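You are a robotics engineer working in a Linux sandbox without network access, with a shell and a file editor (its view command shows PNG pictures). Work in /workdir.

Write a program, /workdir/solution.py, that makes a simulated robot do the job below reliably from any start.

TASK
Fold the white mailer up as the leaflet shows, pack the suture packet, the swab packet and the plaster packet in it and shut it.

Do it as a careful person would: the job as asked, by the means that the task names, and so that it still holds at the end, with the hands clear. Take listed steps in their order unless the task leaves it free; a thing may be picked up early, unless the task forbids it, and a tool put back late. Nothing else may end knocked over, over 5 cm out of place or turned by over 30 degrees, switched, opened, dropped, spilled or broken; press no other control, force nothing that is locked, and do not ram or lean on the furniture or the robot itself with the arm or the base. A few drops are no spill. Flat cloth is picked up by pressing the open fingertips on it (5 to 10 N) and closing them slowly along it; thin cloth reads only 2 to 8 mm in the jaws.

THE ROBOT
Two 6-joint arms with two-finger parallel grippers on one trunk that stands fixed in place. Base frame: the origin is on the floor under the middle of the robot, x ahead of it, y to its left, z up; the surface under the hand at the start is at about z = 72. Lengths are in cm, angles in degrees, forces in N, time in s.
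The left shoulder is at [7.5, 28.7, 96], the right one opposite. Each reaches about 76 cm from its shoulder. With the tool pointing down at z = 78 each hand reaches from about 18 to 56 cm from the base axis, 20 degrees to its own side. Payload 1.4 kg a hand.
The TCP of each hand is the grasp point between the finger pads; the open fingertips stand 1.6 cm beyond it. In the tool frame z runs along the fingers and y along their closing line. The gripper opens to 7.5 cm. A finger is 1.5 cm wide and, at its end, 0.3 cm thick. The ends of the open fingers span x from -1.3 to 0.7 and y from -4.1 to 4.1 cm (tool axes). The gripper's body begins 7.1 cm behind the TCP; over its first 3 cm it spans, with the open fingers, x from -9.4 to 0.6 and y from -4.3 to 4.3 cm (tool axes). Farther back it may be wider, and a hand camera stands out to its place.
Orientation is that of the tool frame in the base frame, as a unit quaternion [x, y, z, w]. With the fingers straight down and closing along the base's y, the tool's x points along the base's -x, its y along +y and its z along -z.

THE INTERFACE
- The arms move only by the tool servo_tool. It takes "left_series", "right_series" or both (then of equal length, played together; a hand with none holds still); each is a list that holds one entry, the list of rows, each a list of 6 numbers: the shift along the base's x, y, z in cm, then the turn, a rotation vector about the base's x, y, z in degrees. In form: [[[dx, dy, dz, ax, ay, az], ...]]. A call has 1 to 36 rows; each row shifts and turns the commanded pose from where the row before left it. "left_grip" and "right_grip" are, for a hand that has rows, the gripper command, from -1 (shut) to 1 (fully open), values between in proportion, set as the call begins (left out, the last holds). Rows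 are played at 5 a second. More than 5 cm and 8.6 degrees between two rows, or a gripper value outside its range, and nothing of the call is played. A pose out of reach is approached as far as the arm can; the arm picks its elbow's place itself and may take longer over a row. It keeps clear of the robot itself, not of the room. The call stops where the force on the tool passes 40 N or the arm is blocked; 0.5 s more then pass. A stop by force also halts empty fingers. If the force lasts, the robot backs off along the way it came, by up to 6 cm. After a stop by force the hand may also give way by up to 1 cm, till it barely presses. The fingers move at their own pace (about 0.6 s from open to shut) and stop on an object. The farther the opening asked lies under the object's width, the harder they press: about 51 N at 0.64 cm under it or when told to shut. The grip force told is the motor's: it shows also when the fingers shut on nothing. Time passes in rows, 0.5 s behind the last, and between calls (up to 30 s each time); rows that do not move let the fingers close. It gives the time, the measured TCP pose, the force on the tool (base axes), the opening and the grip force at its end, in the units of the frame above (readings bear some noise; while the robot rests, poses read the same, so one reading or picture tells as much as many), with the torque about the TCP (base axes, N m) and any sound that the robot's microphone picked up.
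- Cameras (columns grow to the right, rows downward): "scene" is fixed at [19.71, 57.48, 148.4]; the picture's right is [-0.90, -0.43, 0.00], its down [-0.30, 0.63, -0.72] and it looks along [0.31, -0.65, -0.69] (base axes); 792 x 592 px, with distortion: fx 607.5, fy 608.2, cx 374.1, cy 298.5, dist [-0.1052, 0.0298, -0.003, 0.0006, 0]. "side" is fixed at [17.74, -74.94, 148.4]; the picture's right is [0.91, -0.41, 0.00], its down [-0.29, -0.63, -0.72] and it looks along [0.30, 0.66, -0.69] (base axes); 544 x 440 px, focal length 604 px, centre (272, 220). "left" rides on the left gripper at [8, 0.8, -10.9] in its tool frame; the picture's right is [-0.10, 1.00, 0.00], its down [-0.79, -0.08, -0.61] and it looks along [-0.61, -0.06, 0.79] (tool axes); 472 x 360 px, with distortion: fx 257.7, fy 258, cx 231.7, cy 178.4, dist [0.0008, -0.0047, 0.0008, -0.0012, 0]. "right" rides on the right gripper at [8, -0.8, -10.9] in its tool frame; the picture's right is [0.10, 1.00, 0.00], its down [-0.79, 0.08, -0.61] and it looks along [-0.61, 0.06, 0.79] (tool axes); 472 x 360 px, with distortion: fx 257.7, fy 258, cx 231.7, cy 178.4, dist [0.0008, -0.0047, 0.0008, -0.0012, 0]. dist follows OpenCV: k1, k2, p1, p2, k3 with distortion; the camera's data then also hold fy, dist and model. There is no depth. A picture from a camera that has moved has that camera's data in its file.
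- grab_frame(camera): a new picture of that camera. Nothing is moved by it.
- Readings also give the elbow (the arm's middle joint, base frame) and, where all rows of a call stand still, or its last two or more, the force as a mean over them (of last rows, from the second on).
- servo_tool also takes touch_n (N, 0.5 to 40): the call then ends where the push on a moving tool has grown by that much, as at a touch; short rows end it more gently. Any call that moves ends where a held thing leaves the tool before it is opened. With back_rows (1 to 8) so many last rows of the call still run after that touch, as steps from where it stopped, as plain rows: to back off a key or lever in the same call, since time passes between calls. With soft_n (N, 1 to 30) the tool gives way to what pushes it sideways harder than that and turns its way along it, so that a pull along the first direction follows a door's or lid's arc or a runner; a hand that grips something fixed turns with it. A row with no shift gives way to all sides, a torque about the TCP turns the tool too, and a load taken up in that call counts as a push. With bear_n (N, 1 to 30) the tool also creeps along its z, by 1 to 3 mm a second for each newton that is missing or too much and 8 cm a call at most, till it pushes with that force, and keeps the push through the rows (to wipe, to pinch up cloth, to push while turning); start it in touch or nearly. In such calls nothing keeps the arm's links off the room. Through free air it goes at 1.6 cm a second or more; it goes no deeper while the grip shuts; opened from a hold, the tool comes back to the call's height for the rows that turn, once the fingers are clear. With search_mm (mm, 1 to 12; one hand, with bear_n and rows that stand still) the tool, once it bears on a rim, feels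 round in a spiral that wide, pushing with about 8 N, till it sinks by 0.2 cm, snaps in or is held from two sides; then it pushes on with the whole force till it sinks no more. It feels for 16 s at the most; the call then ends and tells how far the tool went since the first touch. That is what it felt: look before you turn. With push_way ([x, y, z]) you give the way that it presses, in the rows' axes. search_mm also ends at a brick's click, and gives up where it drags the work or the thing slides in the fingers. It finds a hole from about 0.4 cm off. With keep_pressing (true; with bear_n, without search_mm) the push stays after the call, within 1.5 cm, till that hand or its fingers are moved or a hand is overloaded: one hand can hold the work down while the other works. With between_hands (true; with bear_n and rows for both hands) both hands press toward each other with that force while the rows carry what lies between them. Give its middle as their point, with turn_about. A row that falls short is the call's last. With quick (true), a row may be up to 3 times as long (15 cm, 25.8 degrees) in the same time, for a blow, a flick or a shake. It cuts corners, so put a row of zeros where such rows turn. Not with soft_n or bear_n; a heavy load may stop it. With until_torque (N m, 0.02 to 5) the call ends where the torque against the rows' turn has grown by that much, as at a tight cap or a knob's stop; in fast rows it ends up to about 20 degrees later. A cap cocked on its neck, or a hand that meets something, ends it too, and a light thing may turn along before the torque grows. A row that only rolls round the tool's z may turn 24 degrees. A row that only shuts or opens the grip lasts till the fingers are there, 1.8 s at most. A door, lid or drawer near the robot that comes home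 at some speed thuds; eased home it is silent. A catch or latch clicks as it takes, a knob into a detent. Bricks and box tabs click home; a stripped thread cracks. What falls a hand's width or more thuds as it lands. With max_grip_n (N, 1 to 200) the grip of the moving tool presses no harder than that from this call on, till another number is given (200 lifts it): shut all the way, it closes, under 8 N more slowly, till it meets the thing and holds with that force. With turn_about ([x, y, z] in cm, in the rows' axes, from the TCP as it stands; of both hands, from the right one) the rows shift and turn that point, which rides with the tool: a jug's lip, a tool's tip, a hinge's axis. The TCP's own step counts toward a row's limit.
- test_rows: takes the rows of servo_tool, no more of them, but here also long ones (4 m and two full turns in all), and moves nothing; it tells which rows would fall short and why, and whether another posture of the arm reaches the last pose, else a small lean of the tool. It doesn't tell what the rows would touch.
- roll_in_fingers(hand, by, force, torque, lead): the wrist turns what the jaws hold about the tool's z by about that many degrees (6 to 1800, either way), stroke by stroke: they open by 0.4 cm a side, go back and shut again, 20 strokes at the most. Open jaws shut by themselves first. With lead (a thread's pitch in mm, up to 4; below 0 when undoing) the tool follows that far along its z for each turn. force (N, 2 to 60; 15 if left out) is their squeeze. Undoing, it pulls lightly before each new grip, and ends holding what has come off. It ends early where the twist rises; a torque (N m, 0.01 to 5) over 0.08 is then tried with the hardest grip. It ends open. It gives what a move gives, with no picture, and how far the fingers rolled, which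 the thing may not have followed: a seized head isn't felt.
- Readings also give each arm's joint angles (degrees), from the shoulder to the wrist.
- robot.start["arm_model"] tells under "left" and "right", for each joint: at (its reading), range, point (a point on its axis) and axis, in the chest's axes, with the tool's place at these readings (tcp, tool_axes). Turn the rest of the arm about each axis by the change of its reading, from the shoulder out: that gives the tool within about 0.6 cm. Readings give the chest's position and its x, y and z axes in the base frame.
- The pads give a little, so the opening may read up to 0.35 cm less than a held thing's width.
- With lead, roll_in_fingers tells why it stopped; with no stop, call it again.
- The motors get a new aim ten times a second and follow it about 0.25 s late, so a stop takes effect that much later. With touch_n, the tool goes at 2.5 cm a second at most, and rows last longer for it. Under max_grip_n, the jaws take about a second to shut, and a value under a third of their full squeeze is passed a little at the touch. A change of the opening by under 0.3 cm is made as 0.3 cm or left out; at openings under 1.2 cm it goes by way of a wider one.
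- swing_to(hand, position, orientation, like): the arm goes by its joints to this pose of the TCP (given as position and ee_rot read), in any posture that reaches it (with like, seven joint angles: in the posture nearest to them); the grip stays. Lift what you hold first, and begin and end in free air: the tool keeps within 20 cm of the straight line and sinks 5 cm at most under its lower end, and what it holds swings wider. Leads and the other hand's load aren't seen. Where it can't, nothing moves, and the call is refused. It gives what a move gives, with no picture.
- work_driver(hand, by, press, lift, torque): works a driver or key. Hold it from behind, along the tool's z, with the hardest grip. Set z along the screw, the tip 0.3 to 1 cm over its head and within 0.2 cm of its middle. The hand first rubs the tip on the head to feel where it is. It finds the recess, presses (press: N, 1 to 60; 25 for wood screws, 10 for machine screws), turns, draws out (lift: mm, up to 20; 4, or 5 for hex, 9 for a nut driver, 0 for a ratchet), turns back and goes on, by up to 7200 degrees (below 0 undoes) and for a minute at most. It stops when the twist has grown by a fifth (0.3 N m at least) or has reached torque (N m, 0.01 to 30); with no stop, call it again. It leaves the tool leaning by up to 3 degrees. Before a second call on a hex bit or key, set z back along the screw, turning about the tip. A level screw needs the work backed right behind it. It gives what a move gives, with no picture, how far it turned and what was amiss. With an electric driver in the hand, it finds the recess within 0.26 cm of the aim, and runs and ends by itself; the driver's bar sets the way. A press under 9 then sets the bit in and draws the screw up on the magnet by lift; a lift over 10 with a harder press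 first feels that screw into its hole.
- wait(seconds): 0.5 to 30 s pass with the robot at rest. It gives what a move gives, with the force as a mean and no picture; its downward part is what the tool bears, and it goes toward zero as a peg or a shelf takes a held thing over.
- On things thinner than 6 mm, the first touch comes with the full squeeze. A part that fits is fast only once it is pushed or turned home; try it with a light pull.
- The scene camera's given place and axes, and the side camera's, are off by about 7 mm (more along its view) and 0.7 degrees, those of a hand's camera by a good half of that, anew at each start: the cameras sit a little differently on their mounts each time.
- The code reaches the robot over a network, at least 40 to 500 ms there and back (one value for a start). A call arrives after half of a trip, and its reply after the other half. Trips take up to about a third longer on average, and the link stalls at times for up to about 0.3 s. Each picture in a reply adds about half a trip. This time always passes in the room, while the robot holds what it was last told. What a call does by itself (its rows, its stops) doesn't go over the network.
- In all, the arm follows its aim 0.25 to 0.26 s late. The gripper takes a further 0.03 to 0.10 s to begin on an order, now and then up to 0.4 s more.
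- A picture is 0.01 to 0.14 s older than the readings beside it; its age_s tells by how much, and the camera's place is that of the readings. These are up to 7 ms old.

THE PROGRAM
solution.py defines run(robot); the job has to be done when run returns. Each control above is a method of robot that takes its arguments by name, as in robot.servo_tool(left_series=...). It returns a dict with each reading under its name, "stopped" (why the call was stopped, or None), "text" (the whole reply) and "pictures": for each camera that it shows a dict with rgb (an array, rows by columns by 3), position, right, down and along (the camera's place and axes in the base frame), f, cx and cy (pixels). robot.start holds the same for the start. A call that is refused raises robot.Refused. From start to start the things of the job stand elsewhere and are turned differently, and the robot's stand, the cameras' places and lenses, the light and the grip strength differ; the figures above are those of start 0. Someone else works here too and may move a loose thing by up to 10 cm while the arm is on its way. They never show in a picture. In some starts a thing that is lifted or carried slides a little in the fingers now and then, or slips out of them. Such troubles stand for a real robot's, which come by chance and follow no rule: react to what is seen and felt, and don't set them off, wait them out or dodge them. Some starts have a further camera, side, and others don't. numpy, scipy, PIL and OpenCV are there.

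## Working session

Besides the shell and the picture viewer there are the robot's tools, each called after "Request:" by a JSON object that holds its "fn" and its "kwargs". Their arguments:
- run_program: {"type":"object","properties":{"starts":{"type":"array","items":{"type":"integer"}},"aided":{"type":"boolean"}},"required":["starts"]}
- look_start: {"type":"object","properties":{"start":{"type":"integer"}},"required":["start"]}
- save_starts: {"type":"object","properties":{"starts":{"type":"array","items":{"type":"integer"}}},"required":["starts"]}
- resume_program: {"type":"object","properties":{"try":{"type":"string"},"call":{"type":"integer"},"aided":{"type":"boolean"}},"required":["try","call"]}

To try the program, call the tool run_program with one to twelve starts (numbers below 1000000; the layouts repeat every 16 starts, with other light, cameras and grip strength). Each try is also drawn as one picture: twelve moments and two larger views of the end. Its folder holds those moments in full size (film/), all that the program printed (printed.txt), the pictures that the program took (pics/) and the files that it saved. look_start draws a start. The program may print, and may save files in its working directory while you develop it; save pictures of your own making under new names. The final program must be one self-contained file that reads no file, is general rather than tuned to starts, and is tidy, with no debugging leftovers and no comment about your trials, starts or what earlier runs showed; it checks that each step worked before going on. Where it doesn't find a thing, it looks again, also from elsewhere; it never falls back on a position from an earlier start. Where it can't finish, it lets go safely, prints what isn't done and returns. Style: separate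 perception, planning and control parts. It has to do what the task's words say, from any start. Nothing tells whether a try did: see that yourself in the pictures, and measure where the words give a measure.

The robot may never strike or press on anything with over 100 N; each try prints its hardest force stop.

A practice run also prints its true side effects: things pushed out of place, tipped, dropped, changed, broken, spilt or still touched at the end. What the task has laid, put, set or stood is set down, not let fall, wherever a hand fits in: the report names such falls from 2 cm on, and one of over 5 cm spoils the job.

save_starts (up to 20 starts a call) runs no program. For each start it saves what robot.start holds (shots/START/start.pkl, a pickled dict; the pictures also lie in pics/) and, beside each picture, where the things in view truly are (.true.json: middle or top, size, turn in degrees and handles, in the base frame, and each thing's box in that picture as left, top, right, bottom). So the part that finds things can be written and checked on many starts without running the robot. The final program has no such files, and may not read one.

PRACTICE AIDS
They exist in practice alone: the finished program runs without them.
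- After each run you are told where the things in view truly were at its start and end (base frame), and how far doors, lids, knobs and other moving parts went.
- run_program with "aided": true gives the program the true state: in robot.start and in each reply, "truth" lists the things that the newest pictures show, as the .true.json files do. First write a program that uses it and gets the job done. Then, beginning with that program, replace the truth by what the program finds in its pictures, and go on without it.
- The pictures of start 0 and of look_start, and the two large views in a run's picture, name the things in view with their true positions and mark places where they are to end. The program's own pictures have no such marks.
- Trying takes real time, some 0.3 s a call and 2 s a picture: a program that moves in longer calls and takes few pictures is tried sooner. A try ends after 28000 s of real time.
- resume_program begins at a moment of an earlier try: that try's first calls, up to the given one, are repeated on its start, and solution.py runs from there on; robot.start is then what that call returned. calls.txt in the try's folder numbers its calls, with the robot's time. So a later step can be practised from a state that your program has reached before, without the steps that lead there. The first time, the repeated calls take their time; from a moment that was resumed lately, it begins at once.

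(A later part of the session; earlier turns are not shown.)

```bash
cd /workdir; cat src/40_plan*
```

```text
# ======================================================================================
# Planning: waypoints in the mailer's frame
# ======================================================================================

OPEN = 7.5
DOWN = np.array([0, 0, -1.0])
TIP = np.array([-0.3, 0, 1.6])      # the end of the shut fingers in the tool frame
PADS = np.array([-0.5, 0, 0.8])     # where they hold a packet
MIDDLE = np.array([5, 0, CARD])     # of the flat blank
LEAST_X = 42                        # of the box, once the wrists need room in front of the trunk
SLOW, STEADY, FAST = 0.4, 1.0, 3.0  # cm a row


@dataclass
class Waypoint:
    side: int
    point: np.ndarray
    turn: np.ndarray
    push: np.ndarray    # the force that the hand is to exert there
    at: np.ndarray      # the point of the hand that is meant, in the tool frame
    pace: float


def raised(goal, height):
    return replace(goal, point=goal.point + [0, 0, height])


def backed(goal, distance):
    """The waypoint moved back along the fingers."""
    return replace(goal, point=goal.point - distance * goal.turn[:, 2])


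def posture(camera, pitch=0.0, roll=0.0):
    """Tool axes of a hand that points down, with its camera toward the azimuth `camera`.

    It leans toward its camera by `pitch`, and toward the azimuth camera + 90 by `roll`.
    """
    return about_z(camera) @ rotation([-roll, 0, 0]) @ rotation([0, pitch, 0]) @ np.diag([1.0, -1, -1])


def lowest(turn):
    """The point of the shut fingers' end that meets a level surface first."""
    return TIP + [np.clip(-3 * turn[2, 0], -0.5, 0.5), 0, 0]


def fingertip(turn, which, opening):
    """The same for one open finger's pad: +1 is the one toward which a positive roll leans."""
    return lowest(turn) + [0, -which * opening / 2, 0]


class Place:
    """Makes waypoints for one hand in the mailer's frame, mirrored so that v runs to the hand's side."""

    def __init__(self, mailer, side):
        self.mailer, self.side, self.origin = mailer, side, mailer.origin
        self.mirror = np.diag([1.0, side, 1.0])
        self.axes = about_z(mailer.yaw) @ self.mirror

    def __call__(self, point, turn, pace=STEADY, push=(0, 0, 0), at=TIP):
        return Waypoint(self.side, self.origin + self.axes @ point, self.axes @ turn @ self.mirror,
                        self.axes @ push, self.mirror @ at, pace)

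    def local(self, point):
        return self.axes.T @ (point - self.origin)

    def behind(self, name, spot, gap, folds):
        """The point `gap` off a panel's outer face, at a spot of the flat blank, if it were folded so."""
        turn, shift = self.mailer.with_folds(folds).panel_frames()[name]
        return self.local(turn @ self.mirror @ [*spot, -gap] + shift)

    def sweep(self, name, keys, pace=STEADY):
        """Waypoints behind a panel as it folds, through keys (fold, u, v, gap, posture)."""
        way = []
        for (*first, first_turn), (*last, last_turn) in zip(keys, keys[1:]):
            for share in steps(0, 1, 8 / max(abs(last[0] - first[0]), 8))[bool(way):]:
                fold, u, v, gap = first + share * (np.array(last) - first)
                turn = rotation(share * rotvec_of(last_turn @ first_turn.T)) @ first_turn
                point = self.behind(name, (u, v), gap, {name: fold})
                way.append(self(np.maximum(point, [-np.inf, -np.inf, 1.2]), turn, pace))
        return way


def parked(side):
    return Place(Mailer(0, 0, 0), side)((30, 33, 24), posture(170), FAST)


def standby(at):
    """Clear of the mailer however it is folded, with the hand's camera on it."""
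    if at.mailer.folds[part(at.side, "outer wall")] > 70:
        return at((0, 23, 21), posture(100, 33), FAST)
    return at((-3, 21, 18), posture(100, 20), FAST)


def second_look(mailer, side):
    return Place(mailer, side)((-7, 22, 25), posture(120, 22), FAST)


def table_looks(side):
    """Poses from which a hand's camera sees its half of the table."""
    at = Place(Mailer(0, 0, 0), side)
    return [at((40, 39, 22), posture(185)), at((29, 22, 24), posture(200, -8)), parked(side)]


def facing_robot(mailer, most=0):
    """The mailer as if it were turned about its middle to within so many degrees of straight."""
    yaw = np.clip(wrapped(mailer.yaw), -most, most)
    return mailer.moved_to(*(mailer.origin + (about_z(mailer.yaw) - about_z(yaw)) @ MIDDLE)[:2], yaw)


def calibration_looks(blank, side):
    """Poses over the blank that differ in all joints."""
    x, y, _ = facing_robot(blank).pose
    at = Place(Mailer(np.clip(x, 37, 43), np.clip(y, -10, 10), 0), side)
    return [at((0, 14, 10), posture(180, 10)), at((0, 12, 10), posture(180, 10, 35)),
            at((-6, 8, 10), posture(90, 25, -30)), at((-4, 8, 10), posture(150, 25, -25)),
            at((10, 13, 11), posture(180, 10, -50)), at((6, 10, 10), posture(90, 30, 35)), at((0, 16, 10), posture(90, 35))]


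def route(mailer, goal):
    """The mailer's poses as it is slid to a goal (x, y, yaw): its middle goes straight, and a big turn comes last."""
    turn = wrapped(goal[2] - mailer.yaw)
    first, last = (np.r_[pose[:2], 0] + about_z(pose[2]) @ MIDDLE for pose in (mailer.pose, goal))
    early = np.clip(turn, -25, 25)
    keys = [(first + share * (last - first), share * early) for share in steps(0, 1, 0.1)]
    keys += [(last, turned) for turned in steps(early, turn, 8)[1:]]
    return [mailer.moved_to(*(middle - about_z(mailer.yaw + turned) @ MIDDLE)[:2], wrapped(mailer.yaw + turned))
            for middle, turned in keys]


def needed_room(mailer, goal):
    """The cells that the mailer passes on its way to the work place, and those that the work there takes."""
    x = max(goal[0], LEAST_X)
    work = [np.array([(x + u, side * v) for u, v in half for side in SIDES])
            for half in (((-19, 29), (3, 29), (8, 21)), ((0, 21), (16, 21), (26, 19)))]
    fingers = np.c_[rectangle(-15, -11, -9, 9), np.zeros(4)] @ about_z(mailer.yaw).T + mailer.origin
    return cells_under([*work, fingers, *(panel for passing in route(mailer, goal) for panel in passing.corners())], 1.5)


@dataclass
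class Pinch:
    """How a hand straddles a flap, one finger on the card inside its crease and one behind its edge, and rolls it up."""
    side: int
    crease: tuple           # a point (u, v) of it
    camera: float
    inner: int              # which finger stands on the card
    length: float           # of the flap
    tilt: float = 48
    pitch: tuple = (0, 0)   # at first and at last
    most_inset: float = 2.0
    bite: float = 19
    dip: float = 4          # of the outer finger, so that it gets behind the edge of a flap that lies flat

    @property
    def inward(self):
        return self.inner * about_z(self.camera)[:, 1]

    def root(self, fold):
        """Where the inner finger stands."""
        inset = np.clip(OPEN - 0.45 - self.length * cosd(fold) - CARD * sind(fold), 0, self.most_inset)
        return np.array([*self.crease, CARD]) + inset * self.inward

    def waypoint(self, mailer, root, share, opening=OPEN, force=0, pace=STEADY, dip=0):
        turn = posture(self.camera, np.interp(share, (0, 1), self.pitch), self.inner * (share * self.tilt - dip))
        return Place(mailer, self.side)(root, turn, pace, force * DOWN, fingertip(turn, self.inner, opening))


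def front_wall_pinch(arms, mailer):
    """The pinch on the front wall that is in easiest reach where the mailer lies, or None."""
    def strain(pinch):
        root, arm = pinch.root(mailer.folds[FRONT]), arms[pinch.side]
        first, last = pinch.waypoint(mailer, root, 0, dip=pinch.dip), pinch.waypoint(mailer, root, 1, 2)
        if not arm.has_room_to_press(first):
            return np.inf
        return max(3, 1.5 * arm.shortfall(first), arm.shortfall(raised(first, 8)), arm.shortfall(last))

    def dip(side):
        """A hand that presses tips onto the finger that is farther from its shoulder."""
        outward = unit((mailer.origin - arms[side].points[0]) * [1, 1, 0])
        return 4 + 1.8 * min(outward @ about_z(mailer.yaw)[:, 0], 0)

    best = min((Pinch(side, (-HALF_DEPTH, v), camera, inner, HEIGHT, pitch=(0, pitch), dip=dip(side))
                for pitch, v, (camera, inner), side in product((20, 30, 5), (5.5, -5.5), ((90, -1), (270, 1)), SIDES)), key=strain)
    return best if strain(best) < 9 else None


def shift_into_reach(arms, blank, station):
    """The shortest drag after which the flat blank's front wall can be pinched up."""
    middle = blank.origin + about_z(blank.yaw) @ MIDDLE
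    homeward = (np.r_[station[:2], 0] + MIDDLE - middle) * [1, 1, 0]
    ways = sorted((about_z(azimuth)[:, 0] for azimuth in range(0, 360, 45)), key=lambda way: -way @ homeward)
    for length, way in product((3, 5, 8, 12), ways):
        x, y, _ = middle + length * way
        if station[0] < x < max(middle[0], 50) and abs(y) < max(abs(middle[1]), 14):
            if all(front_wall_pinch(arms, blank.moved_to(*blank.pose + share * length * way)) for share in (0.6, 1)):
                return length * way
    return homeward


def slide_by_front_wall(arms, mailer, goal):
    """The longest stretch of the route that a hand can go with the standing front wall in its fingers.

    Gives the hand's waypoints and the mailer as it then lies.
    """
    poses, best = route(mailer, goal), []
    for inward, pitch, v, (camera, way), side in product((0, 20), (15, 0, 30), (4, -4), ((90, 1), (270, -1)), SIDES):
        point = Place(mailer, side).behind("front wall", (-9.6, v), -CARD / 2, {})
        turn = posture(camera, pitch, way * (90 - mailer.folds["front wall"] - inward))
        stretch = [Place(pose, side)(point, turn) for pose in poses]
        if arms[side].reaches(stretch[len(best)], stretch[0], backed(stretch[0], 4), slack=3):
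            stretch = list(takewhile(lambda pose: arms[side].reaches(pose, raised(pose, 8), backed(pose, 3), slack=4), stretch))
            best = max(best, stretch, key=len)
        if len(best) == len(poses):
            break
    if len(best) < 2:
        raise Trouble("no hand reaches the front wall")
    return best, poses[len(best) - 1]


def packet_grasp(arm, side, packet):
    """The waypoint at which a hand takes a packet across its width, and its pitch; None if it is out of reach."""
    yaws = wrapped(packet.yaw - 90 - 60 * side, 180) + 60 * side + np.array([0, 180 * side])
    for pitch, roll in ((13, 0), (25, 0), (0, 0), (13, 8), (13, -8), (25, 8), (25, -8), (-15, 0)):
        for yaw in yaws:
            goal = Place(Mailer(packet.x, packet.y, yaw), side)((0, 0.5, packet.level + 1.2), posture(90, pitch, roll), at=PADS)
            if arm.reaches(goal, raised(goal, 5), backed(goal, 9)):
                return goal, pitch
    return None


def moved_along(goal, packet, moved):
    """The waypoint that lies to the moved packet as the given one does to the packet."""
    turn = about_z(wrapped(moved.yaw - packet.yaw, 180))
    return replace(goal, point=[moved.x, moved.y, 0] + turn @ (goal.point - [packet.x, packet.y, 0]), turn=turn @ goal.turn)


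def laid_down(side, packet, pitch):
    """The waypoint of a hand that sets down a packet which lies lengthwise ahead."""
    return Place(Mailer(packet.x, packet.y, 90 * side), side)((0, 0.5, 1.3), posture(90, pitch), at=PADS)


def lies_in(packet, cells):
    return (cells_under([packet.corners()]) & cells).any()


def free_spots(arm, side, packet, pitch, needed, others, bare):
    """The packet laid lengthwise ahead on spots that are free and in a hand's reach, the near and roomy ones first."""
    def share(cells, margin):
        return cv2.blur(np.float32(cells), [2 * int((size / 2 + margin) / CELL) + 1 for size in (packet.width, packet.length)])

    taken = needed | cells_under([other.corners() for other in others], 1.2)
    cost = (np.hypot(MAP_X - packet.x, MAP_Y - packet.y) + 6 * np.maximum(np.abs(MAP_Y) - 35, 0) + 0.5 * MAP_X
            + 200 * (1 - share(bare, 3)) + 200 * share(taken, 1.5))
    reach = np.hypot(MAP_X - arm.points[0, 0], MAP_Y - arm.points[0, 1])
    cost[(share(taken | ~bare, 0.7) > 0) | (np.abs(reach - 42) > 16) | (np.abs(side * MAP_Y - 21) > 21)] = np.inf
    while np.isfinite(cost.min()):
        spot = replace(packet, x=MAP_X.flat[cost.argmin()], y=MAP_Y.flat[cost.argmin()], yaw=0.0)
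        if arm.reaches(laid_down(side, spot, pitch), raised(laid_down(side, spot, pitch), 4), slack=3):
            yield spot
        cost[np.hypot(MAP_X - spot.x, MAP_Y - spot.y) < 0.9] = np.inf


def core(cells):
    """What is left of the needed room where the table has no more to spare."""
    return cv2.distanceTransform(np.uint8(cells), cv2.DIST_L2, 3) * CELL > 3


def packet_spot(arm, side, packet, pitch, needed, others, bare):
    """The best free spot for a packet that leaves one for the others that are in the way on its side."""
    waiting = [other for other in others if side * other.y > 0 and lies_in(other, needed)]
    for room, later in ((needed, waiting), (needed, []), (core(needed), [])):
        for spot in free_spots(arm, side, packet, pitch, room, others, bare):
            if all(any(free_spots(arm, side, other, 13, room, [spot], bare)) for other in later):
                return spot
    raise Trouble(f"there is no free spot for the {packet.name}")


EDGES_DOWN = posture(270, -50)      # the fingers' slanting edges lie level
EDGE = np.array([-2.4, 0, -0.3])    # a point of these edges
EAR_SPAN = 6.1                      # the opening of fingers that lie on both ears of a side


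def on_front_ear(at, wall, ear):
    """Waypoint of the front finger on the front ear, at these folds, with the other finger a little higher.

    It lies near the wall, since it would slip down the ear's slanting end.
    """
    name = part(at.side, "front ear")
    point = at.behind(name, (-11.38, 10.85), -CARD / 2, {FRONT: wall, name: ear})
    return at(point, rotation([0, -8, 0]) @ EDGES_DOWN, SLOW, at=EDGE + [0, EAR_SPAN / 2, 0])


def on_both_ears(at, wall, opening):
    return at(at.local(on_front_ear(at, wall, 84).point) + [opening / 2, 0, 0], EDGES_DOWN, SLOW, at=EDGE)


def there_and_back(way):
    return way, [replace(goal, pace=max(goal.pace, 1.2)) for goal in way[-2::-1]]


# The ways of shut fingers that get behind a flap and push it so far over that it springs back to square.

def front_wall_way(at):
    upright, turn = posture(90, 25), posture(90, 25, 20)
    u = -HALF_DEPTH - HEIGHT * cosd(at.mailer.folds["front wall"]) - 1.7
    over = at.sweep("front wall", [(90, -10.3, 0, 0.3, turn), (120, -10.3, 0, 0.3, turn), (152, -10.6, 0, 0.1, upright)])
    return there_and_back([at((u, 14, 13), upright), at((u, 0, 10), upright, FAST), at((u, 0, 2.5), upright),
                           at((min(u + 3, -7.5), 0, 3), turn), *over, replace(over[-1], push=12 * DOWN)])


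def back_wall_upright_way(at, now):
    """This one only pushes the back wall upright, by the tuck flap that stands out from it."""
    low, high = posture(180, 25, -50), posture(180, 10, -45)
    up = at.sweep(BACK, [(now, 23.3, 16, 2.5, low), (now, 23.3, 6.3, 2.5, low), (now + 10, 23.3, 6.3, 1.2, low),
                         (max(now + 15, 89), 23.3, 6.3, 0.5, high)])
    return [at((10, 21, 16), low), *up], at.sweep(BACK, [(77, 23.3, 6.3, 1.2, high), (77, 23.3, 17, 1.2, high)], 1.5)


def back_wall_way(at):
    up, away = back_wall_upright_way(at, at.mailer.folds[BACK])
    over = at.sweep(BACK, [(95, 23.3, 6.3, 0.6, posture(180, 10, -45)), (122, 21, 6.3, 0.4, posture(140, 0, -30)),
                           (128, 15, 4, 0.4, posture(100, 15, -15)), (132, 10.8, 2, 0.3, posture(90, 20, -10)),
                           (152, 10.8, 2, 0.1, posture(90, 20))])
    return [*up, *over, replace(over[-1], push=12 * DOWN)], [*over[::-1], *away]


def front_ear_way(at):
    name, first = part(at.side, "front ear"), posture(90, 40, 20)
    now = at.mailer.folds[name]
    way = at.sweep(name, [(now, -7.4, 13.2, 2, first), (now + 10, -7.4, 13.2, 0.4, first),
                          (max(now + 15, 90), -7.4, 12.9, 0.5, posture(90, 45, 5)),
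                          (156, -7.4, 12.8, 0.2, posture(90, 35, -5))], 0.8)
    return there_and_back([raised(way[0], 9), *way])


def back_ear_way(at):
    name, first = part(at.side, "back ear"), posture(180, 10, -55)
    now = at.mailer.folds[name]
    start = at.sweep(name, [(now, 7.8, 17, 2, first), (now, 7.8, 12.3, 2, first), (now + 10, 7.8, 12.3, 0.6, first),
                            (max(now + 15, 60), 7.8, 12.3, 0.6, posture(180, 20, -52))], 0.8)
    over = at.sweep(name, [(65, 7.8, 12.3, 0.6, posture(180, 20, -52)), (90, 7.8, 12.3, 0.5, posture(180, 28, -50)),
                           (125, 7.8, 12.3, 0.6, posture(180, 42, -40)), (154, 7.8, 12.3, 0.5, posture(180, 44, -25))], 0.8)
    return [at((2, 21, 12), first), *start, *over], [*there_and_back(over)[1], at((1, 18, 8), first, 2)]


def wing_way(at):
    name, first = part(at.side, "lid wing"), posture(180, 10, -55)
    now = at.mailer.folds[name]
    way = at.sweep(name, [(now, 16.6, 17, 2, first), (now, 16.6, 12.2, 2, first), (now + 10, 16.6, 12.2, 0.6, first),
                          (max(now + 15, 90), 16.6, 11.9, 0.5, posture(180, 28, -55)),
                          (145, 16.6, 11.9, 0.5, posture(180, 42, -48)), (178, 16.6, 12.0, 0.2, posture(180, 45, -45))], 0.8)
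    there, back = there_and_back([at((2, 21, 14), first), *way])
    return [*there, replace(there[-1], push=at.axes @ [4, 0, 0])], back
```

```bash
cd /workdir; cat src/00_head.py src/10_model.py src/33_track.py src/50_ctl.py
```

```text
"""Folds the white mailer up, packs the three packets in it and shuts it.

Lengths are in cm, angles in degrees, forces in N. The mailer's own frame has its origin on the
table under the middle of its floor, u toward the lid, v to the left of that and z up.
"""
import re
from contextlib import contextmanager, suppress
from dataclasses import dataclass, field, replace
from functools import partial
from itertools import cycle, product, takewhile

import cv2
import numpy as np
from scipy.ndimage import map_coordinates
from scipy.optimize import least_squares
from scipy.spatial.transform import Rotation

TABLE_Z = 72.0
SIDES = LEFT, RIGHT = 1, -1
SIDE_NAME = {LEFT: "left", RIGHT: "right"}


class Trouble(Exception):
    """A step did not go as planned."""


class FellShort(Trouble):
    """An arm could not follow its command all the way."""


class GiveUp(Exception):
    """A step has failed too often."""


# ======================================================================================
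# Geometry
# ======================================================================================

def unit(vector):
    vector = np.asarray(vector, float)
    return vector / np.linalg.norm(vector, axis=-1, keepdims=True)


def cross_matrix(a):
    return np.array([[0, -a[2], a[1]], [a[2], 0, -a[0]], [-a[1], a[0], 0]])


def rotation(rotvec):
    """Matrix of a rotation vector in degrees."""
    return cv2.Rodrigues(np.radians(np.asarray(rotvec, float)))[0]


def rotvec_of(matrix):
    return np.degrees(Rotation.from_matrix(matrix).as_rotvec())


def about_z(angle):
    return rotation([0, 0, angle])


def cosd(angle):
    return np.cos(np.radians(angle))


def sind(angle):
    return np.sin(np.radians(angle))


def wrapped(angle, period=360):
    return (angle + period / 2) % period - period / 2


def steps(first, last, most):
    """Evenly spaced values from first to last, no more than `most` apart."""
    return np.linspace(first, last, int(np.ceil(abs(last - first) / most)) + 1)


# ======================================================================================
# The mailer: panels joined by creases
# ======================================================================================

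CARD = 0.3
HALF_DEPTH, HALF_WIDTH, HEIGHT = 5.4, 9.32, 6.32
FRONT, BACK, LID, TUCK = "front wall", "back wall", "lid", "tuck flap"


@dataclass
class Panel:
    parent: str
    crease: tuple       # a point (u, v) of the crease that joins it to its parent, on the flat blank
    axis: tuple         # direction (u, v) about which it folds up
    outline: list       # convex outline on the flat blank


def rectangle(u0, u1, v0, v1):
    return [(u0, v0), (u1, v0), (u1, v1), (u0, v1)]


def part(side, name):
    return f"{SIDE_NAME[side]} {name}"


def make_panels():
    tuck = [(22.2, 7.9), (25.9, 7.85), (26.9, 7.55), (27.6, 6.85), (27.9, 5.85)]
    ear = [(5.85, 9.0), (5.85, 13.7), (6.2, 14.1), (9.95, 14.1), (11.35, 11.7), (11.4, 9.0)]
    wing = [(11.9, 8.25), (12.6, 10.3), (14.2, 12.3), (16.4, 13.75), (19.6, 13.75), (21.45, 8.25)]
    panels = {
        "floor": Panel("", (0, 0), (0, 0), rectangle(-5.4, 5.4, -9.32, 9.32)),
        "front wall": Panel("floor", (-5.4, 0), (0, 1), rectangle(-11.7, -5.4, -9.1, 9.1)),
        "back wall": Panel("floor", (5.4, 0), (0, -1), rectangle(5.4, 11.72, -9.1, 9.1)),
        "lid": Panel("back wall", (11.72, 0), (0, -1), rectangle(11.72, 22.2, -8.35, 8.35)),
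        "tuck flap": Panel("lid", (22.2, 0), (0, -1), [(u, -v) for u, v in tuck] + tuck[::-1]),
    }
    for side in (LEFT, RIGHT):
        for name, parent, crease, outline in (
                ("front ear", "front wall", 9.0, [(-u, v) for u, v in ear]),
                ("back ear", "back wall", 9.0, ear),
                ("outer wall", "floor", 9.32, rectangle(-5.52, 5.52, 9.32, 15.64)),
                ("wall top", part(side, "outer wall"), 15.64, rectangle(-5.15, 5.15, 15.64, 16.3)),
                ("inner wall", part(side, "wall top"), 16.3,
                 [(-5.15, 16.3), (5.15, 16.3), (4.85, 22.5), (-4.85, 22.5)]),
                ("lid wing", "lid", 8.25, wing)):
            panels[part(side, name)] = Panel(parent, (0, side * crease), (side, 0),
                                             [(u, side * v) for u, v in outline])
    for panel in panels.values():
        outline = np.array(panel.outline, float)
        turns_left = cv2.contourArea(np.float32(outline), oriented=True) > 0
        panel.outline = outline if turns_left else outline[::-1]
    return panels


PANELS = make_panels()
CREASES = [name for name in PANELS if name != "floor"]


@dataclass
class Mailer:
    """Where the mailer lies and how far each crease is folded."""
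    x: float
    y: float
    yaw: float
    folds: dict = field(default_factory=lambda: dict.fromkeys(CREASES, 0.0))

    @property
    def origin(self):
        return np.array([self.x, self.y, TABLE_Z])

    @property
    def pose(self):
        return np.array([self.x, self.y, self.yaw])

    def moved_to(self, x, y, yaw):
        return replace(self, x=x, y=y, yaw=yaw)

    def bend(self, side):
        """How far a side's inner wall is turned against its outer wall."""
        return self.folds[part(side, "wall top")] + self.folds[part(side, "inner wall")]

    def is_locked(self, side):
        """A side wall that isn't locked springs back much farther than this."""
        return self.folds[part(side, "outer wall")] > 75

    def fixed_folds(self):
        """The folds that locked side walls hold square."""
        names = ("front ear", "back ear", "outer wall", "wall top", "inner wall")
        return {part(side, name): 90.0 for side in SIDES if self.is_locked(side) for name in names}

    def with_folds(self, folds):
        return replace(self, folds={**self.folds, **folds})

    def panel_frames(self):
        """For each panel, the turn and shift that take it from the flat blank to where it is."""
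        frames = {"floor": (about_z(self.yaw), self.origin)}
        for name in CREASES:
            panel = PANELS[name]
            turn = rotation(np.array([*panel.axis, 0]) * self.folds[name])
            pivot = np.array([*panel.crease, CARD / 2])
            parent_turn, parent_shift = frames[panel.parent]
            frames[name] = parent_turn @ turn, parent_turn @ (pivot - turn @ pivot) + parent_shift
        return frames

    def corners(self):
        """The corners of each panel, in the base frame."""
        return [np.c_[PANELS[name].outline, np.zeros(len(PANELS[name].outline))] @ turn.T + shift
                for name, (turn, shift) in self.panel_frames().items()]


PACKET_HEIGHT = 1.6


@dataclass
class Packet:
    name: str
    length: float
    width: float
    hue: float          # of its carton, in degrees
    x: float = 0.0
    y: float = 0.0
    yaw: float = 0.0    # of its length
    level: float = 0.0  # of its underside, above the table

    def corners(self, margin=0.0):
        half = self.length / 2 + margin, self.width / 2 + margin
        return np.array([(u, v, self.level + z) for z in (0, PACKET_HEIGHT) for u, v in rectangle(
            -half[0], half[0], -half[1], half[1])]) @ about_z(self.yaw).T + [self.x, self.y, TABLE_Z]


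PACKETS = (Packet("suture packet", 9.5, 4.8, 54), Packet("swab packet", 7.0, 5.4, 215),
           Packet("plaster packet", 8.5, 4.2, 357))


# ======================================================================================
# Perception: following the mailer as it is folded
# ======================================================================================

DIRECTIONS = 24
# How far each kind of crease may stand folded, and in what steps that is searched.
FOLD_RANGES = {"front wall": (120, 3), "back wall": (110, 2), "lid": (100, 2), "tuck flap": (130, 4), "ear": (110, 4),
               "outer wall": (100, 3), "inner wall": (185, 4), "lid wing": (130, 4)}
FLAPS = [name for name in CREASES if not name.endswith("top")]


class Evidence:
    """For each pixel and direction: how much more a view shows an edge there than round about."""

    def __init__(self, view, tolerance):
        slope = np.array(np.gradient(view.grey)[::-1])
        size, angle = np.hypot(*slope), np.arctan2(-slope[1], -slope[0])
        grid = np.float32(np.indices(size.shape)[::-1])
        ahead, behind = (cv2.remap(size, *(grid + way * slope / (size + 1e-6)), cv2.INTER_LINEAR) for way in (1, -1))
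        faint = max(2.5 * np.median(size[view.blocked == 0]), 3.5)
        ridges = (size >= ahead) * (size > behind) * size ** 3 / (size ** 3 + faint ** 3) * (view.blocked == 0)
        signed = [ridges * np.maximum(np.cos(angle - way), 0) ** 16 for way in np.arange(DIRECTIONS) * 2 * np.pi / DIRECTIONS]
        either = [one + other for one, other in zip(signed, signed[DIRECTIONS // 2:])]
        self.view, self.maps = view, []
        for image in np.float32(signed + either):
            near, around = (2.5 * tolerance * cv2.GaussianBlur(image, (0, 0), width) for width in (tolerance, 3 * tolerance))
            self.maps.append(np.minimum(near, 1) - 0.5 * np.minimum(around, 1) - 0.2)
        self.maps = np.array(self.maps) * (view.blocked == 0)

    def score(self, outline, pixels=None):
        """How well the edges of an outline are borne out, at its own pixels or at other sets of them."""
        pixels = outline.pixels if pixels is None else pixels
        way = np.int32(np.rint(np.arctan2(*outline.across.T[::-1]) * DIRECTIONS / 2 / np.pi))
        which = np.where(outline.lit, way % DIRECTIONS, DIRECTIONS + way % (DIRECTIONS // 2))
        shown = self.view.shows(pixels)
        columns, rows = np.moveaxis(np.int32(np.rint(pixels * shown[..., None])), -1, 0)
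        return (self.maps[which, rows, columns] * shown) @ outline.weights()


def merit(evidence, mailer):
    return sum(seen.score(Outline(seen.view, mailer, 2)) for seen in evidence)


def search_place(evidence, mailer, reach, step, unsure=()):
    """The mailer moved, within a reach (cm, degrees), to where its edges are borne out best. Near is favoured."""
    shifts = np.array([(x, y, 0) for x, y in product(steps(-reach[0], reach[0], step[0]), repeat=2)])
    sure, places = ~CARRIED[:, [name in unsure for name in CREASES]].any(1), []
    for turn in steps(-reach[1], reach[1], step[1]):
        total = -6 * np.log1p((shifts ** 2).sum(1) + (turn / 4) ** 2)
        for seen in evidence:
            outline = Outline(seen.view, mailer.moved_to(*mailer.pose + [0, 0, turn]), 2)
            outline.length *= np.where(sure[outline.panel], 1, 0.15)
            total += seen.score(outline, seen.view.project(outline.points + shifts[:, None]))
        places.append((total.max(), *mailer.pose + shifts[total.argmax()] + [0, 0, turn]))
    return mailer.moved_to(*max(places)[1:])


def whole_fold(mailer, flap):
    """A flap's fold. An inner wall shares its bend with the narrow top that it hangs on."""
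    return mailer.folds[flap] + (mailer.folds[PANELS[flap].parent] if flap.endswith("inner wall") else 0)


def refolded(mailer, folds):
    for flap, fold in folds.items():
        top = {PANELS[flap].parent: 0.55 * max(fold - 25, 0)} if flap.endswith("inner wall") else {}
        mailer = mailer.with_folds({**top, flap: fold - sum(top.values())})
    fixed = mailer.fixed_folds()
    held = {wall: np.clip(mailer.folds[wall], 80, 92) for wall in (FRONT, BACK) if fixed}
    return mailer.with_folds({**fixed, **held})


def search_folds(evidence, mailer, flaps, likely, pull, reach=200, coarse=1):
    """The mailer with these flaps at the folds that are borne out best.

    Those of the likely mailers are favoured. A flap may well have sprung back from them, but hardly gone farther.
    """
    def choices(flap):
        most, step = next(limits for kind, limits in FOLD_RANGES.items() if flap.endswith(kind))
        now = whole_fold(mailer, flap)
        return steps(max(now - reach, -3), min(now + reach, most), coarse * step)

    def worth(folds):
        off, beyond = np.linalg.norm(expected - folds, axis=1).min(), (folds - expected.max(0)).max()
        doubt = pull * np.log1p((off / 8) ** 2) + np.interp(beyond, (10, 18), (0, 40))
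        return merit(evidence, refolded(mailer, dict(zip(flaps, folds)))) - doubt

    expected = np.array([[whole_fold(one, flap) for flap in flaps] for one in likely])
    return refolded(mailer, dict(zip(flaps, max([*expected, *product(*map(choices, flaps))], key=worth))))


def search_flap(evidence, mailer, flap, likely, pull):
    """The same for one flap over its whole range. An outer wall is searched together with its inner wall."""
    if not flap.endswith("outer wall"):
        return search_folds(evidence, mailer, [flap], likely, pull)
    pair = [flap, flap.replace("outer", "inner")]
    mailer = search_folds(evidence, mailer, pair, likely, pull, coarse=2.5)
    for each in pair:
        mailer = search_folds(evidence, mailer, [each], likely, pull, reach=12)
    return mailer


def fit_mailer(evidence, mailer, before, stirred):
    """Searches and fits the place and folds of a mailer that is roughly known."""
    def refined(mailer, spans):
        folds = [0 if name in mailer.fixed_folds() else 8 if name in stirred else 3 if mailer.folds[name] > 5 else 1
                 for name in CREASES]
        return fit_edges([seen.view for seen in evidence], mailer, spans, (0.5, 1.5), folds, (0.06, 0.12))

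    likely = [mailer, before]
    for flap in sorted(FLAPS, key=lambda flap: "outer" not in flap):
        if flap in stirred and ("outer" in flap or flap not in mailer.fixed_folds()):
            mailer = search_flap(evidence, mailer, flap, likely, 5)
    fit = refined(mailer, (4, 3))
    mailer = fit.mailer
    for flap in FLAPS if len(evidence) > 1 else ():
        own, carried = np.array(list(PANELS)) == flap, CARRIED[:, CREASES.index(flap)]
        found = min((fit.support[panels].sum() + 3) / (fit.expected[panels].sum() + 1) for panels in (own, carried))
        if flap not in mailer.fixed_folds():
            if found < 0.55:
                mailer = search_flap(evidence, mailer, flap, [mailer], 10)
            elif found < 0.85 and mailer.folds[flap] > 5:
                mailer = search_folds(evidence, mailer, [flap], [mailer], 8, reach=15)
        elif found < 0.4 and "outer" in flap:
            mailer = search_flap(evidence, mailer, flap, [mailer], 10)
    return refined(mailer, (3, 2))


def track_mailer(views, before, stirred):
    """Finds the mailer anew; `stirred` holds the likely folds of the creases that were worked on."""
    guess = before.with_folds({**{name: 0.0 for name, fold in before.folds.items() if fold < 4}, **stirred})
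    evidence, fits = [Evidence(view, 1.3) for view in views], []

    def beginnings():
        yield search_place(evidence, guess, (2.1, 6), (0.3, 1.5), stirred), stirred
        yield guess, stirred
        if len(views) > 1:
            rough, loose = [Evidence(view, 3) for view in views], [name for name in FLAPS if guess.folds[name] > 5]
            far = [search_place(rough, mailer, (13, 36), (0.7, 3)) for mailer in [guess] + [before] * bool(stirred)]
            if guess.folds["back wall"] < 20:
                far += [guess.moved_to(*find_blank(view).mailer.pose) for view in views]
            yield search_place(evidence, max(far, key=partial(merit, rough)), (0.9, 3), (0.3, 1)), [*stirred, *loose]
            yield search_place(evidence, fits[0].mailer, (0.9, 3), (0.3, 1)), [*stirred, *loose]

    for mailer, unsure in beginnings():
        fits.append(fit_mailer(evidence, mailer, before, unsure))
        fits.sort(key=lambda fit: -merit(evidence, fit.mailer))
        if fits[0].share > 0.7:
            break
    return fits[0]
# ======================================================================================
# Control
# ======================================================================================

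class Hand:
    """Turns waypoints into poses to command, feeding friction, sag and the wanted push forward."""

    def __init__(self, start, side):
        self.side, self.name = side, SIDE_NAME[side]
        self.arm = Arm(start, side)
        self.read(start)
        self.forget_plan()
        self.command = self.read_pose

    def read(self, reply):
        self.joints = np.array(reply[f"{self.name}_joint angles"])[JOINTS]
        self.read_pose = (np.array(reply[f"{self.name}_position"]),
                          Rotation.from_quat(reply[f"{self.name}_ee_rot"]).as_matrix())
        self.opening = reply[f"{self.name}_opening"]
        self.squeeze = reply[f"{self.name}_grasp_force"]
        self.force = np.array(reply[f"{self.name}_wrist_force"])

    def forget_plan(self):
        """Starts afresh from the readings."""
        self.planned, self.moving, self.push, self.load = self.joints, np.zeros(6), np.zeros(3), np.zeros(6)

    def pose(self):
        return self.arm.true_pose(self.joints - FLEX * self.load, self.moving)

    def point(self, at=TIP):
        tcp, turn = self.pose()
        return tcp + turn @ at

    def eased(self, goal, most=10.5):
        """The waypoint with no more push than keeps the command so near. One farther off passes for a blocked arm."""
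        q = self.joints_for(goal.point, goal.turn, goal.at, self.planned, self.arm.home)
        give = COMPLIANCE * self.arm.torques(q, goal.point, goal.push)
        distance = np.linalg.norm(self.arm.pose(q + give)[0] - self.arm.pose(q)[0])
        return replace(goal, push=goal.push * most / max(distance, most))

    def command_for(self, q, at=TIP, push=np.zeros(3)):
        self.moving = np.clip(self.moving + 4 * (q - self.planned) / FRICTION_LAG, -1, 1)
        self.planned, self.push = q, push
        tcp, tool = self.arm.pose(q)
        self.load = self.arm.torques(q, tcp + tool @ at, push)
        aim = q + (FRICTION_LAG + BACKLASH) * self.moving - SAG * self.arm.weight_torques(q) + COMPLIANCE * self.load
        return self.arm.pose(np.clip(aim, self.arm.limits[0] + 0.5, self.arm.limits[1] - 0.5))

    def joints_for(self, point, turn, at, *seeds):
        for near in seeds or [self.planned]:
            q = self.arm.readings_for(point, turn, near, at)
            if q is not None:
                return q
        self.forget_plan()
        raise Trouble(f"the {self.name} hand can't reach {np.round(point)}")

    def commands_through(self, waypoints):
        commands = []
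        for goal in waypoints:
            tcp, turn = self.arm.true_pose(self.planned, 0)
            point, push = tcp + turn @ goal.at, self.push
            twist = rotvec_of(goal.turn @ turn.T)
            count = int(max(np.linalg.norm(goal.point - point) / goal.pace,
                            np.linalg.norm(twist) / min(7.5, 4 * goal.pace),
                            np.linalg.norm(goal.push - push) / 6)) + 1
            for share in np.arange(1, count + 1) / count:
                q = self.joints_for(point + share * (goal.point - point), rotation(twist * share) @ turn, goal.at)
                commands.append(self.command_for(q, goal.at, push + share * (goal.push - push)))
        return commands

    def commands_by_joints(self, goal):
        """The way to a waypoint along a straight line in the joints' angles."""
        first, last = self.planned, self.joints_for(goal.point, goal.turn, goal.at, self.planned, self.arm.home)
        count = int((np.abs(last - first) / [4, 4, 5, 6, 6, 8]).max()) + 1
        way = [self.arm.clear_of_trunk(first + share * (last - first)) for share in np.arange(1, count) / count]
        return [self.command_for(q) for q in [*way, last]]

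    def step_to(self, command):
        step = np.r_[command[0] - self.command[0], rotvec_of(command[1] @ self.command[1].T)]
        self.command = command
        return step

    def take_back(self, steps_not_played):
        for step in steps_not_played[::-1]:
            self.command = self.command[0] - step[:3], rotation(-step[3:]) @ self.command[1]
        self.forget_plan()

    def trim(self, gain=0.6):
        """In free air: makes up for the distance between the planned pose and the one read."""
        wanted, wanted_turn = self.arm.pose(self.planned + BACKLASH * self.moving)
        position, turn = self.arm.pose(self.joints)
        self.command = (self.command[0] + gain * (position - wanted),
                        rotation(gain * rotvec_of(turn @ wanted_turn.T)) @ self.command[1])


class Crew:
    """The two hands and the cameras."""

    def __init__(self, robot):
        self.robot = robot
        self.hands = {side: Hand(robot.start, side) for side in (LEFT, RIGHT)}
        self.fixed_cameras = [name for name in ("scene", "side") if name in robot.start["pictures"]]
        self.fixed_poses = {}       # of these cameras, as measured
        self.clicks = 0

    def send(self, hands, rows, **options):
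        """Plays one call. Tells the row in which it ended because something slipped from the fingers, if it did."""
        series = {f"{hand.name}_series": [rows[:, index].tolist()] for index, hand in enumerate(hands)}
        try:
            reply = self.robot.servo_tool(**series, **options)
        except self.robot.Refused as refusal:
            for index, hand in enumerate(hands):
                hand.take_back(rows[:, index])
            raise Trouble(str(refusal)) from refusal
        self.take(reply)
        if stop := reply["stopped"]:
            slipped = re.search(r"row (\d+).*left the tool", stop)
            pressing = {side: [hand.command] for side, hand in self.hands.items()
                        if hand not in hands and hand.name not in stop and hand.push.any()}
            for side, hand in self.hands.items():    # a stop takes both hands' commands back to where they are
                hand.command = hand.read_pose
                if side not in pressing and not slipped:
                    hand.forget_plan()
            self.play(pressing, rest=0)
            if not slipped:
                raise FellShort(stop)
            return int(slipped[1])
        if short := next((text for key, text in reply.items() if "out of reach" in key), None):
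            last = max(map(int, re.findall(r"row (\d+)", str(short))), default=len(rows))
            for index, hand in enumerate(hands):
                hand.take_back(rows[last:, index])
            raise FellShort(f"a hand fell short in {short}")
        return None

    def take(self, reply):
        for hand in self.hands.values():
            hand.read(reply)
        self.clicks += str(reply.get("heard")).count("click")

    def play(self, commands, openings=None, rest=1, **options):
        """Plays commands ({side: poses}) together, with the grippers set to `openings` ({side: cm})."""
        openings = openings or {}
        hands = [self.hands[side] for side in {*commands, *openings}]
        own = [commands.get(hand.side) or [hand.command] for hand in hands]
        queue = [[poses[min(index, len(poses) - 1)] for poses in own] for index in range(max(map(len, own), default=0) + rest)]
        for side, opening in openings.items():
            options[f"{SIDE_NAME[side]}_grip"] = float(np.clip(2 * opening / OPEN - 1, -1, 1))
        while queue:
            rows, taken = [], []
            while queue and len(rows) < 30:
                step = np.array([hand.step_to(pose) for hand, pose in zip(hands, queue[0])])
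                parts = int((np.linalg.norm(step.reshape(-1, 2, 3), axis=2) / [4.9, 8.5]).max()) + 1
                rows += [step / parts] * parts
                taken += [None] * (parts - 1) + [queue.pop(0)]
            if slipped_in := self.send(hands, np.array(rows), **options):
                queue[:0] = filter(None, taken[slipped_in - 1:])

    def follow(self, *waypoints, openings=None, **options):
        """Leads each hand through its own waypoints, both at once."""
        sides = {goal.side for goal in waypoints}
        self.play({side: self.hands[side].commands_through([goal for goal in waypoints if goal.side == side])
                   for side in sides}, openings, **options)

    def approach(self, *waypoints, **options):
        """Follows waypoints through free air and trims what is left over at the last."""
        self.follow(*waypoints, **options)
        for side in {goal.side for goal in waypoints}:
            self.hands[side].trim()

    def swing(self, *waypoints, openings=None):
        """Takes each hand through its waypoints by the joints, in free air."""
        commands = {}
        for goal in waypoints:
            commands.setdefault(goal.side, []).extend(self.hands[goal.side].commands_by_joints(goal))
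        self.play(commands, openings, rest=2)
        for side in commands:
            self.hands[side].trim(0.4)

    def grip(self, side, opening, force=200, rest=4):
        self.play({}, {side: opening}, rest=rest, max_grip_n=force)
        return self.hands[side].opening

    def look(self, camera):
        """A view from a fixed camera (by name) or from a hand's (by side)."""
        name = SIDE_NAME.get(camera, camera)
        view = View(self.robot.grab_frame(camera=name)["pictures"][name])
        if camera in self.hands:
            hand = self.hands[camera]
            view.read_pose, view.joints, view.moving = hand.read_pose, hand.joints, hand.moving
            view.hide(hand_shapes(hand.opening) @ hand.read_pose[1].T + hand.read_pose[0])
            view.position, view.axes = hand.arm.true_camera(view)
        elif camera in self.fixed_poses:
            view.position, view.axes = self.fixed_poses[camera]
        return view
```

```bash
cd /workdir; cat dev/lg.sh; cat tmp/ed1.py; ls runs | tail -15; grep -n "MARK\|TROUBLE\|WRONG\|LOST" runs/056_start88/log.txt | cut -c1-170 | head -80
```

```text
#!/bin/bash
# lg.sh run first last [filter-out regex]
sed -n "/^$2 /,/^$3 /p" /workdir/runs/$1/log.txt | grep -v "_spy\|look<\|stand_by${4:+\|$4}" | sed -E 's/ stops so far.*//; s/box ([0-9.]+) ([-0-9.]+) /\1,\2,/; s/follow<//; s/_side_wall//g; s/ \|  \|/ |/; s/ t[0-9]+ / /; s/stopped:stopped in row/STOP/; s/ \((right|left) hand\): the//; s/\[ +/[/g; s/  +/ /g' | cut -c1-${W:-125}
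import re
def sub(f,a,b,n=1):
    s=open(f).read(); assert s.count(a)>=1,(f,a); assert n==0 or s.count(a)==n,(f,a,s.count(a)); open(f,'w').write(s.replace(a,b))
def between(f,a,b,new):
    s=open(f).read(); i=s.index(a); j=s.index(b,i) if b else len(s); open(f,'w').write(s[:i]+new+s[j:])
055_start77
055_start78
055_start79
056_start81
056_start82
056_start83
056_start84
056_start85
056_start86
056_start87
056_start88
056_start89
056_start90
056_start92
056_start94
1:0 MARK finding the blank
60:54 MARK creasing an inner wall
61:54 MARK laying the mailer straight
62:54 MARK moving the suture packet aside
74:65 MARK moving the swab packet aside
90:79 MARK laying the mailer straight
102:89 MARK laying the mailer straight
118:103 MARK laying the mailer straight
134:117 MARK laying the mailer straight
150:131 MARK laying the mailer straight
153:133 TROUBLE a hand fell short in row 14 (row 14: the arm would meet the other arm; short by 1.7 cm and 3.0 degrees)
162:140 MARK laying the mailer straight
165:142 TROUBLE a hand fell short in row 14 (row 14: the arm would meet the other arm; short by 0.8 cm and 1.0 degrees)
174:149 MARK laying the mailer straight
177:151 TROUBLE a hand fell short in row 14 (row 14: the arm would meet the other arm; short by 0.6 cm and 1.0 degrees)
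186:158 MARK laying the mailer straight
189:160 TROUBLE a hand fell short in row 14 (row 14: the arm would meet the other arm; short by 0.6 cm and 1.0 degrees)
198:167 MARK laying the mailer straight
201:169 TROUBLE a hand fell short in row 14 (row 14: the arm would meet the other arm; short by 0.8 cm and 1.0 degrees)
210:176 MARK laying the mailer straight
213:178 TROUBLE a hand fell short in row 14 (row 14: the arm would meet the other arm; short by 0.6 cm and 1.0 degrees)
222:185 MARK laying the mailer straight
225:187 TROUBLE a hand fell short in row 14 (row 14: the arm would meet the other arm; short by 0.6 cm and 1.0 degrees)
234:194 MARK laying the mailer straight
237:196 TROUBLE a hand fell short in row 14 (row 14: the arm would meet the other arm; short by 0.7 cm and 1.0 degrees)
246:203 MARK laying the mailer straight
249:205 TROUBLE a hand fell short in row 14 (row 14: the arm would meet the other arm; short by 0.8 cm and 1.0 degrees)
258:212 MARK laying the mailer straight
282:233 MARK creasing an inner wall
295:244 MARK raising the front wall
309:256 MARK raising the front wall
323:268 MARK raising the back wall
354:295 MARK folding the ears in
355:295 MARK laying the mailer straight
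391:326 MARK folding the ears in
416:347 MARK locking a side wall
417:347 MARK raising a side wall
488:413 MARK locking a side wall
489:413 MARK raising a side wall
533:455 TROUBLE stopped in row 1 (right hand): the force on the tool passed its limit at 40 N (the readings are from after the stop); the commanded pose is now the measur
539:459 MARK locking a side wall
561:479 MARK packing the suture packet
581:497 MARK packing the swab packet
601:515 MARK packing the plaster packet
621:533 MARK shutting the lid
622:533 MARK folding a wing in
642:551 MARK folding a wing in
662:569 MARK folding the tuck flap
715:619 MARK end
```

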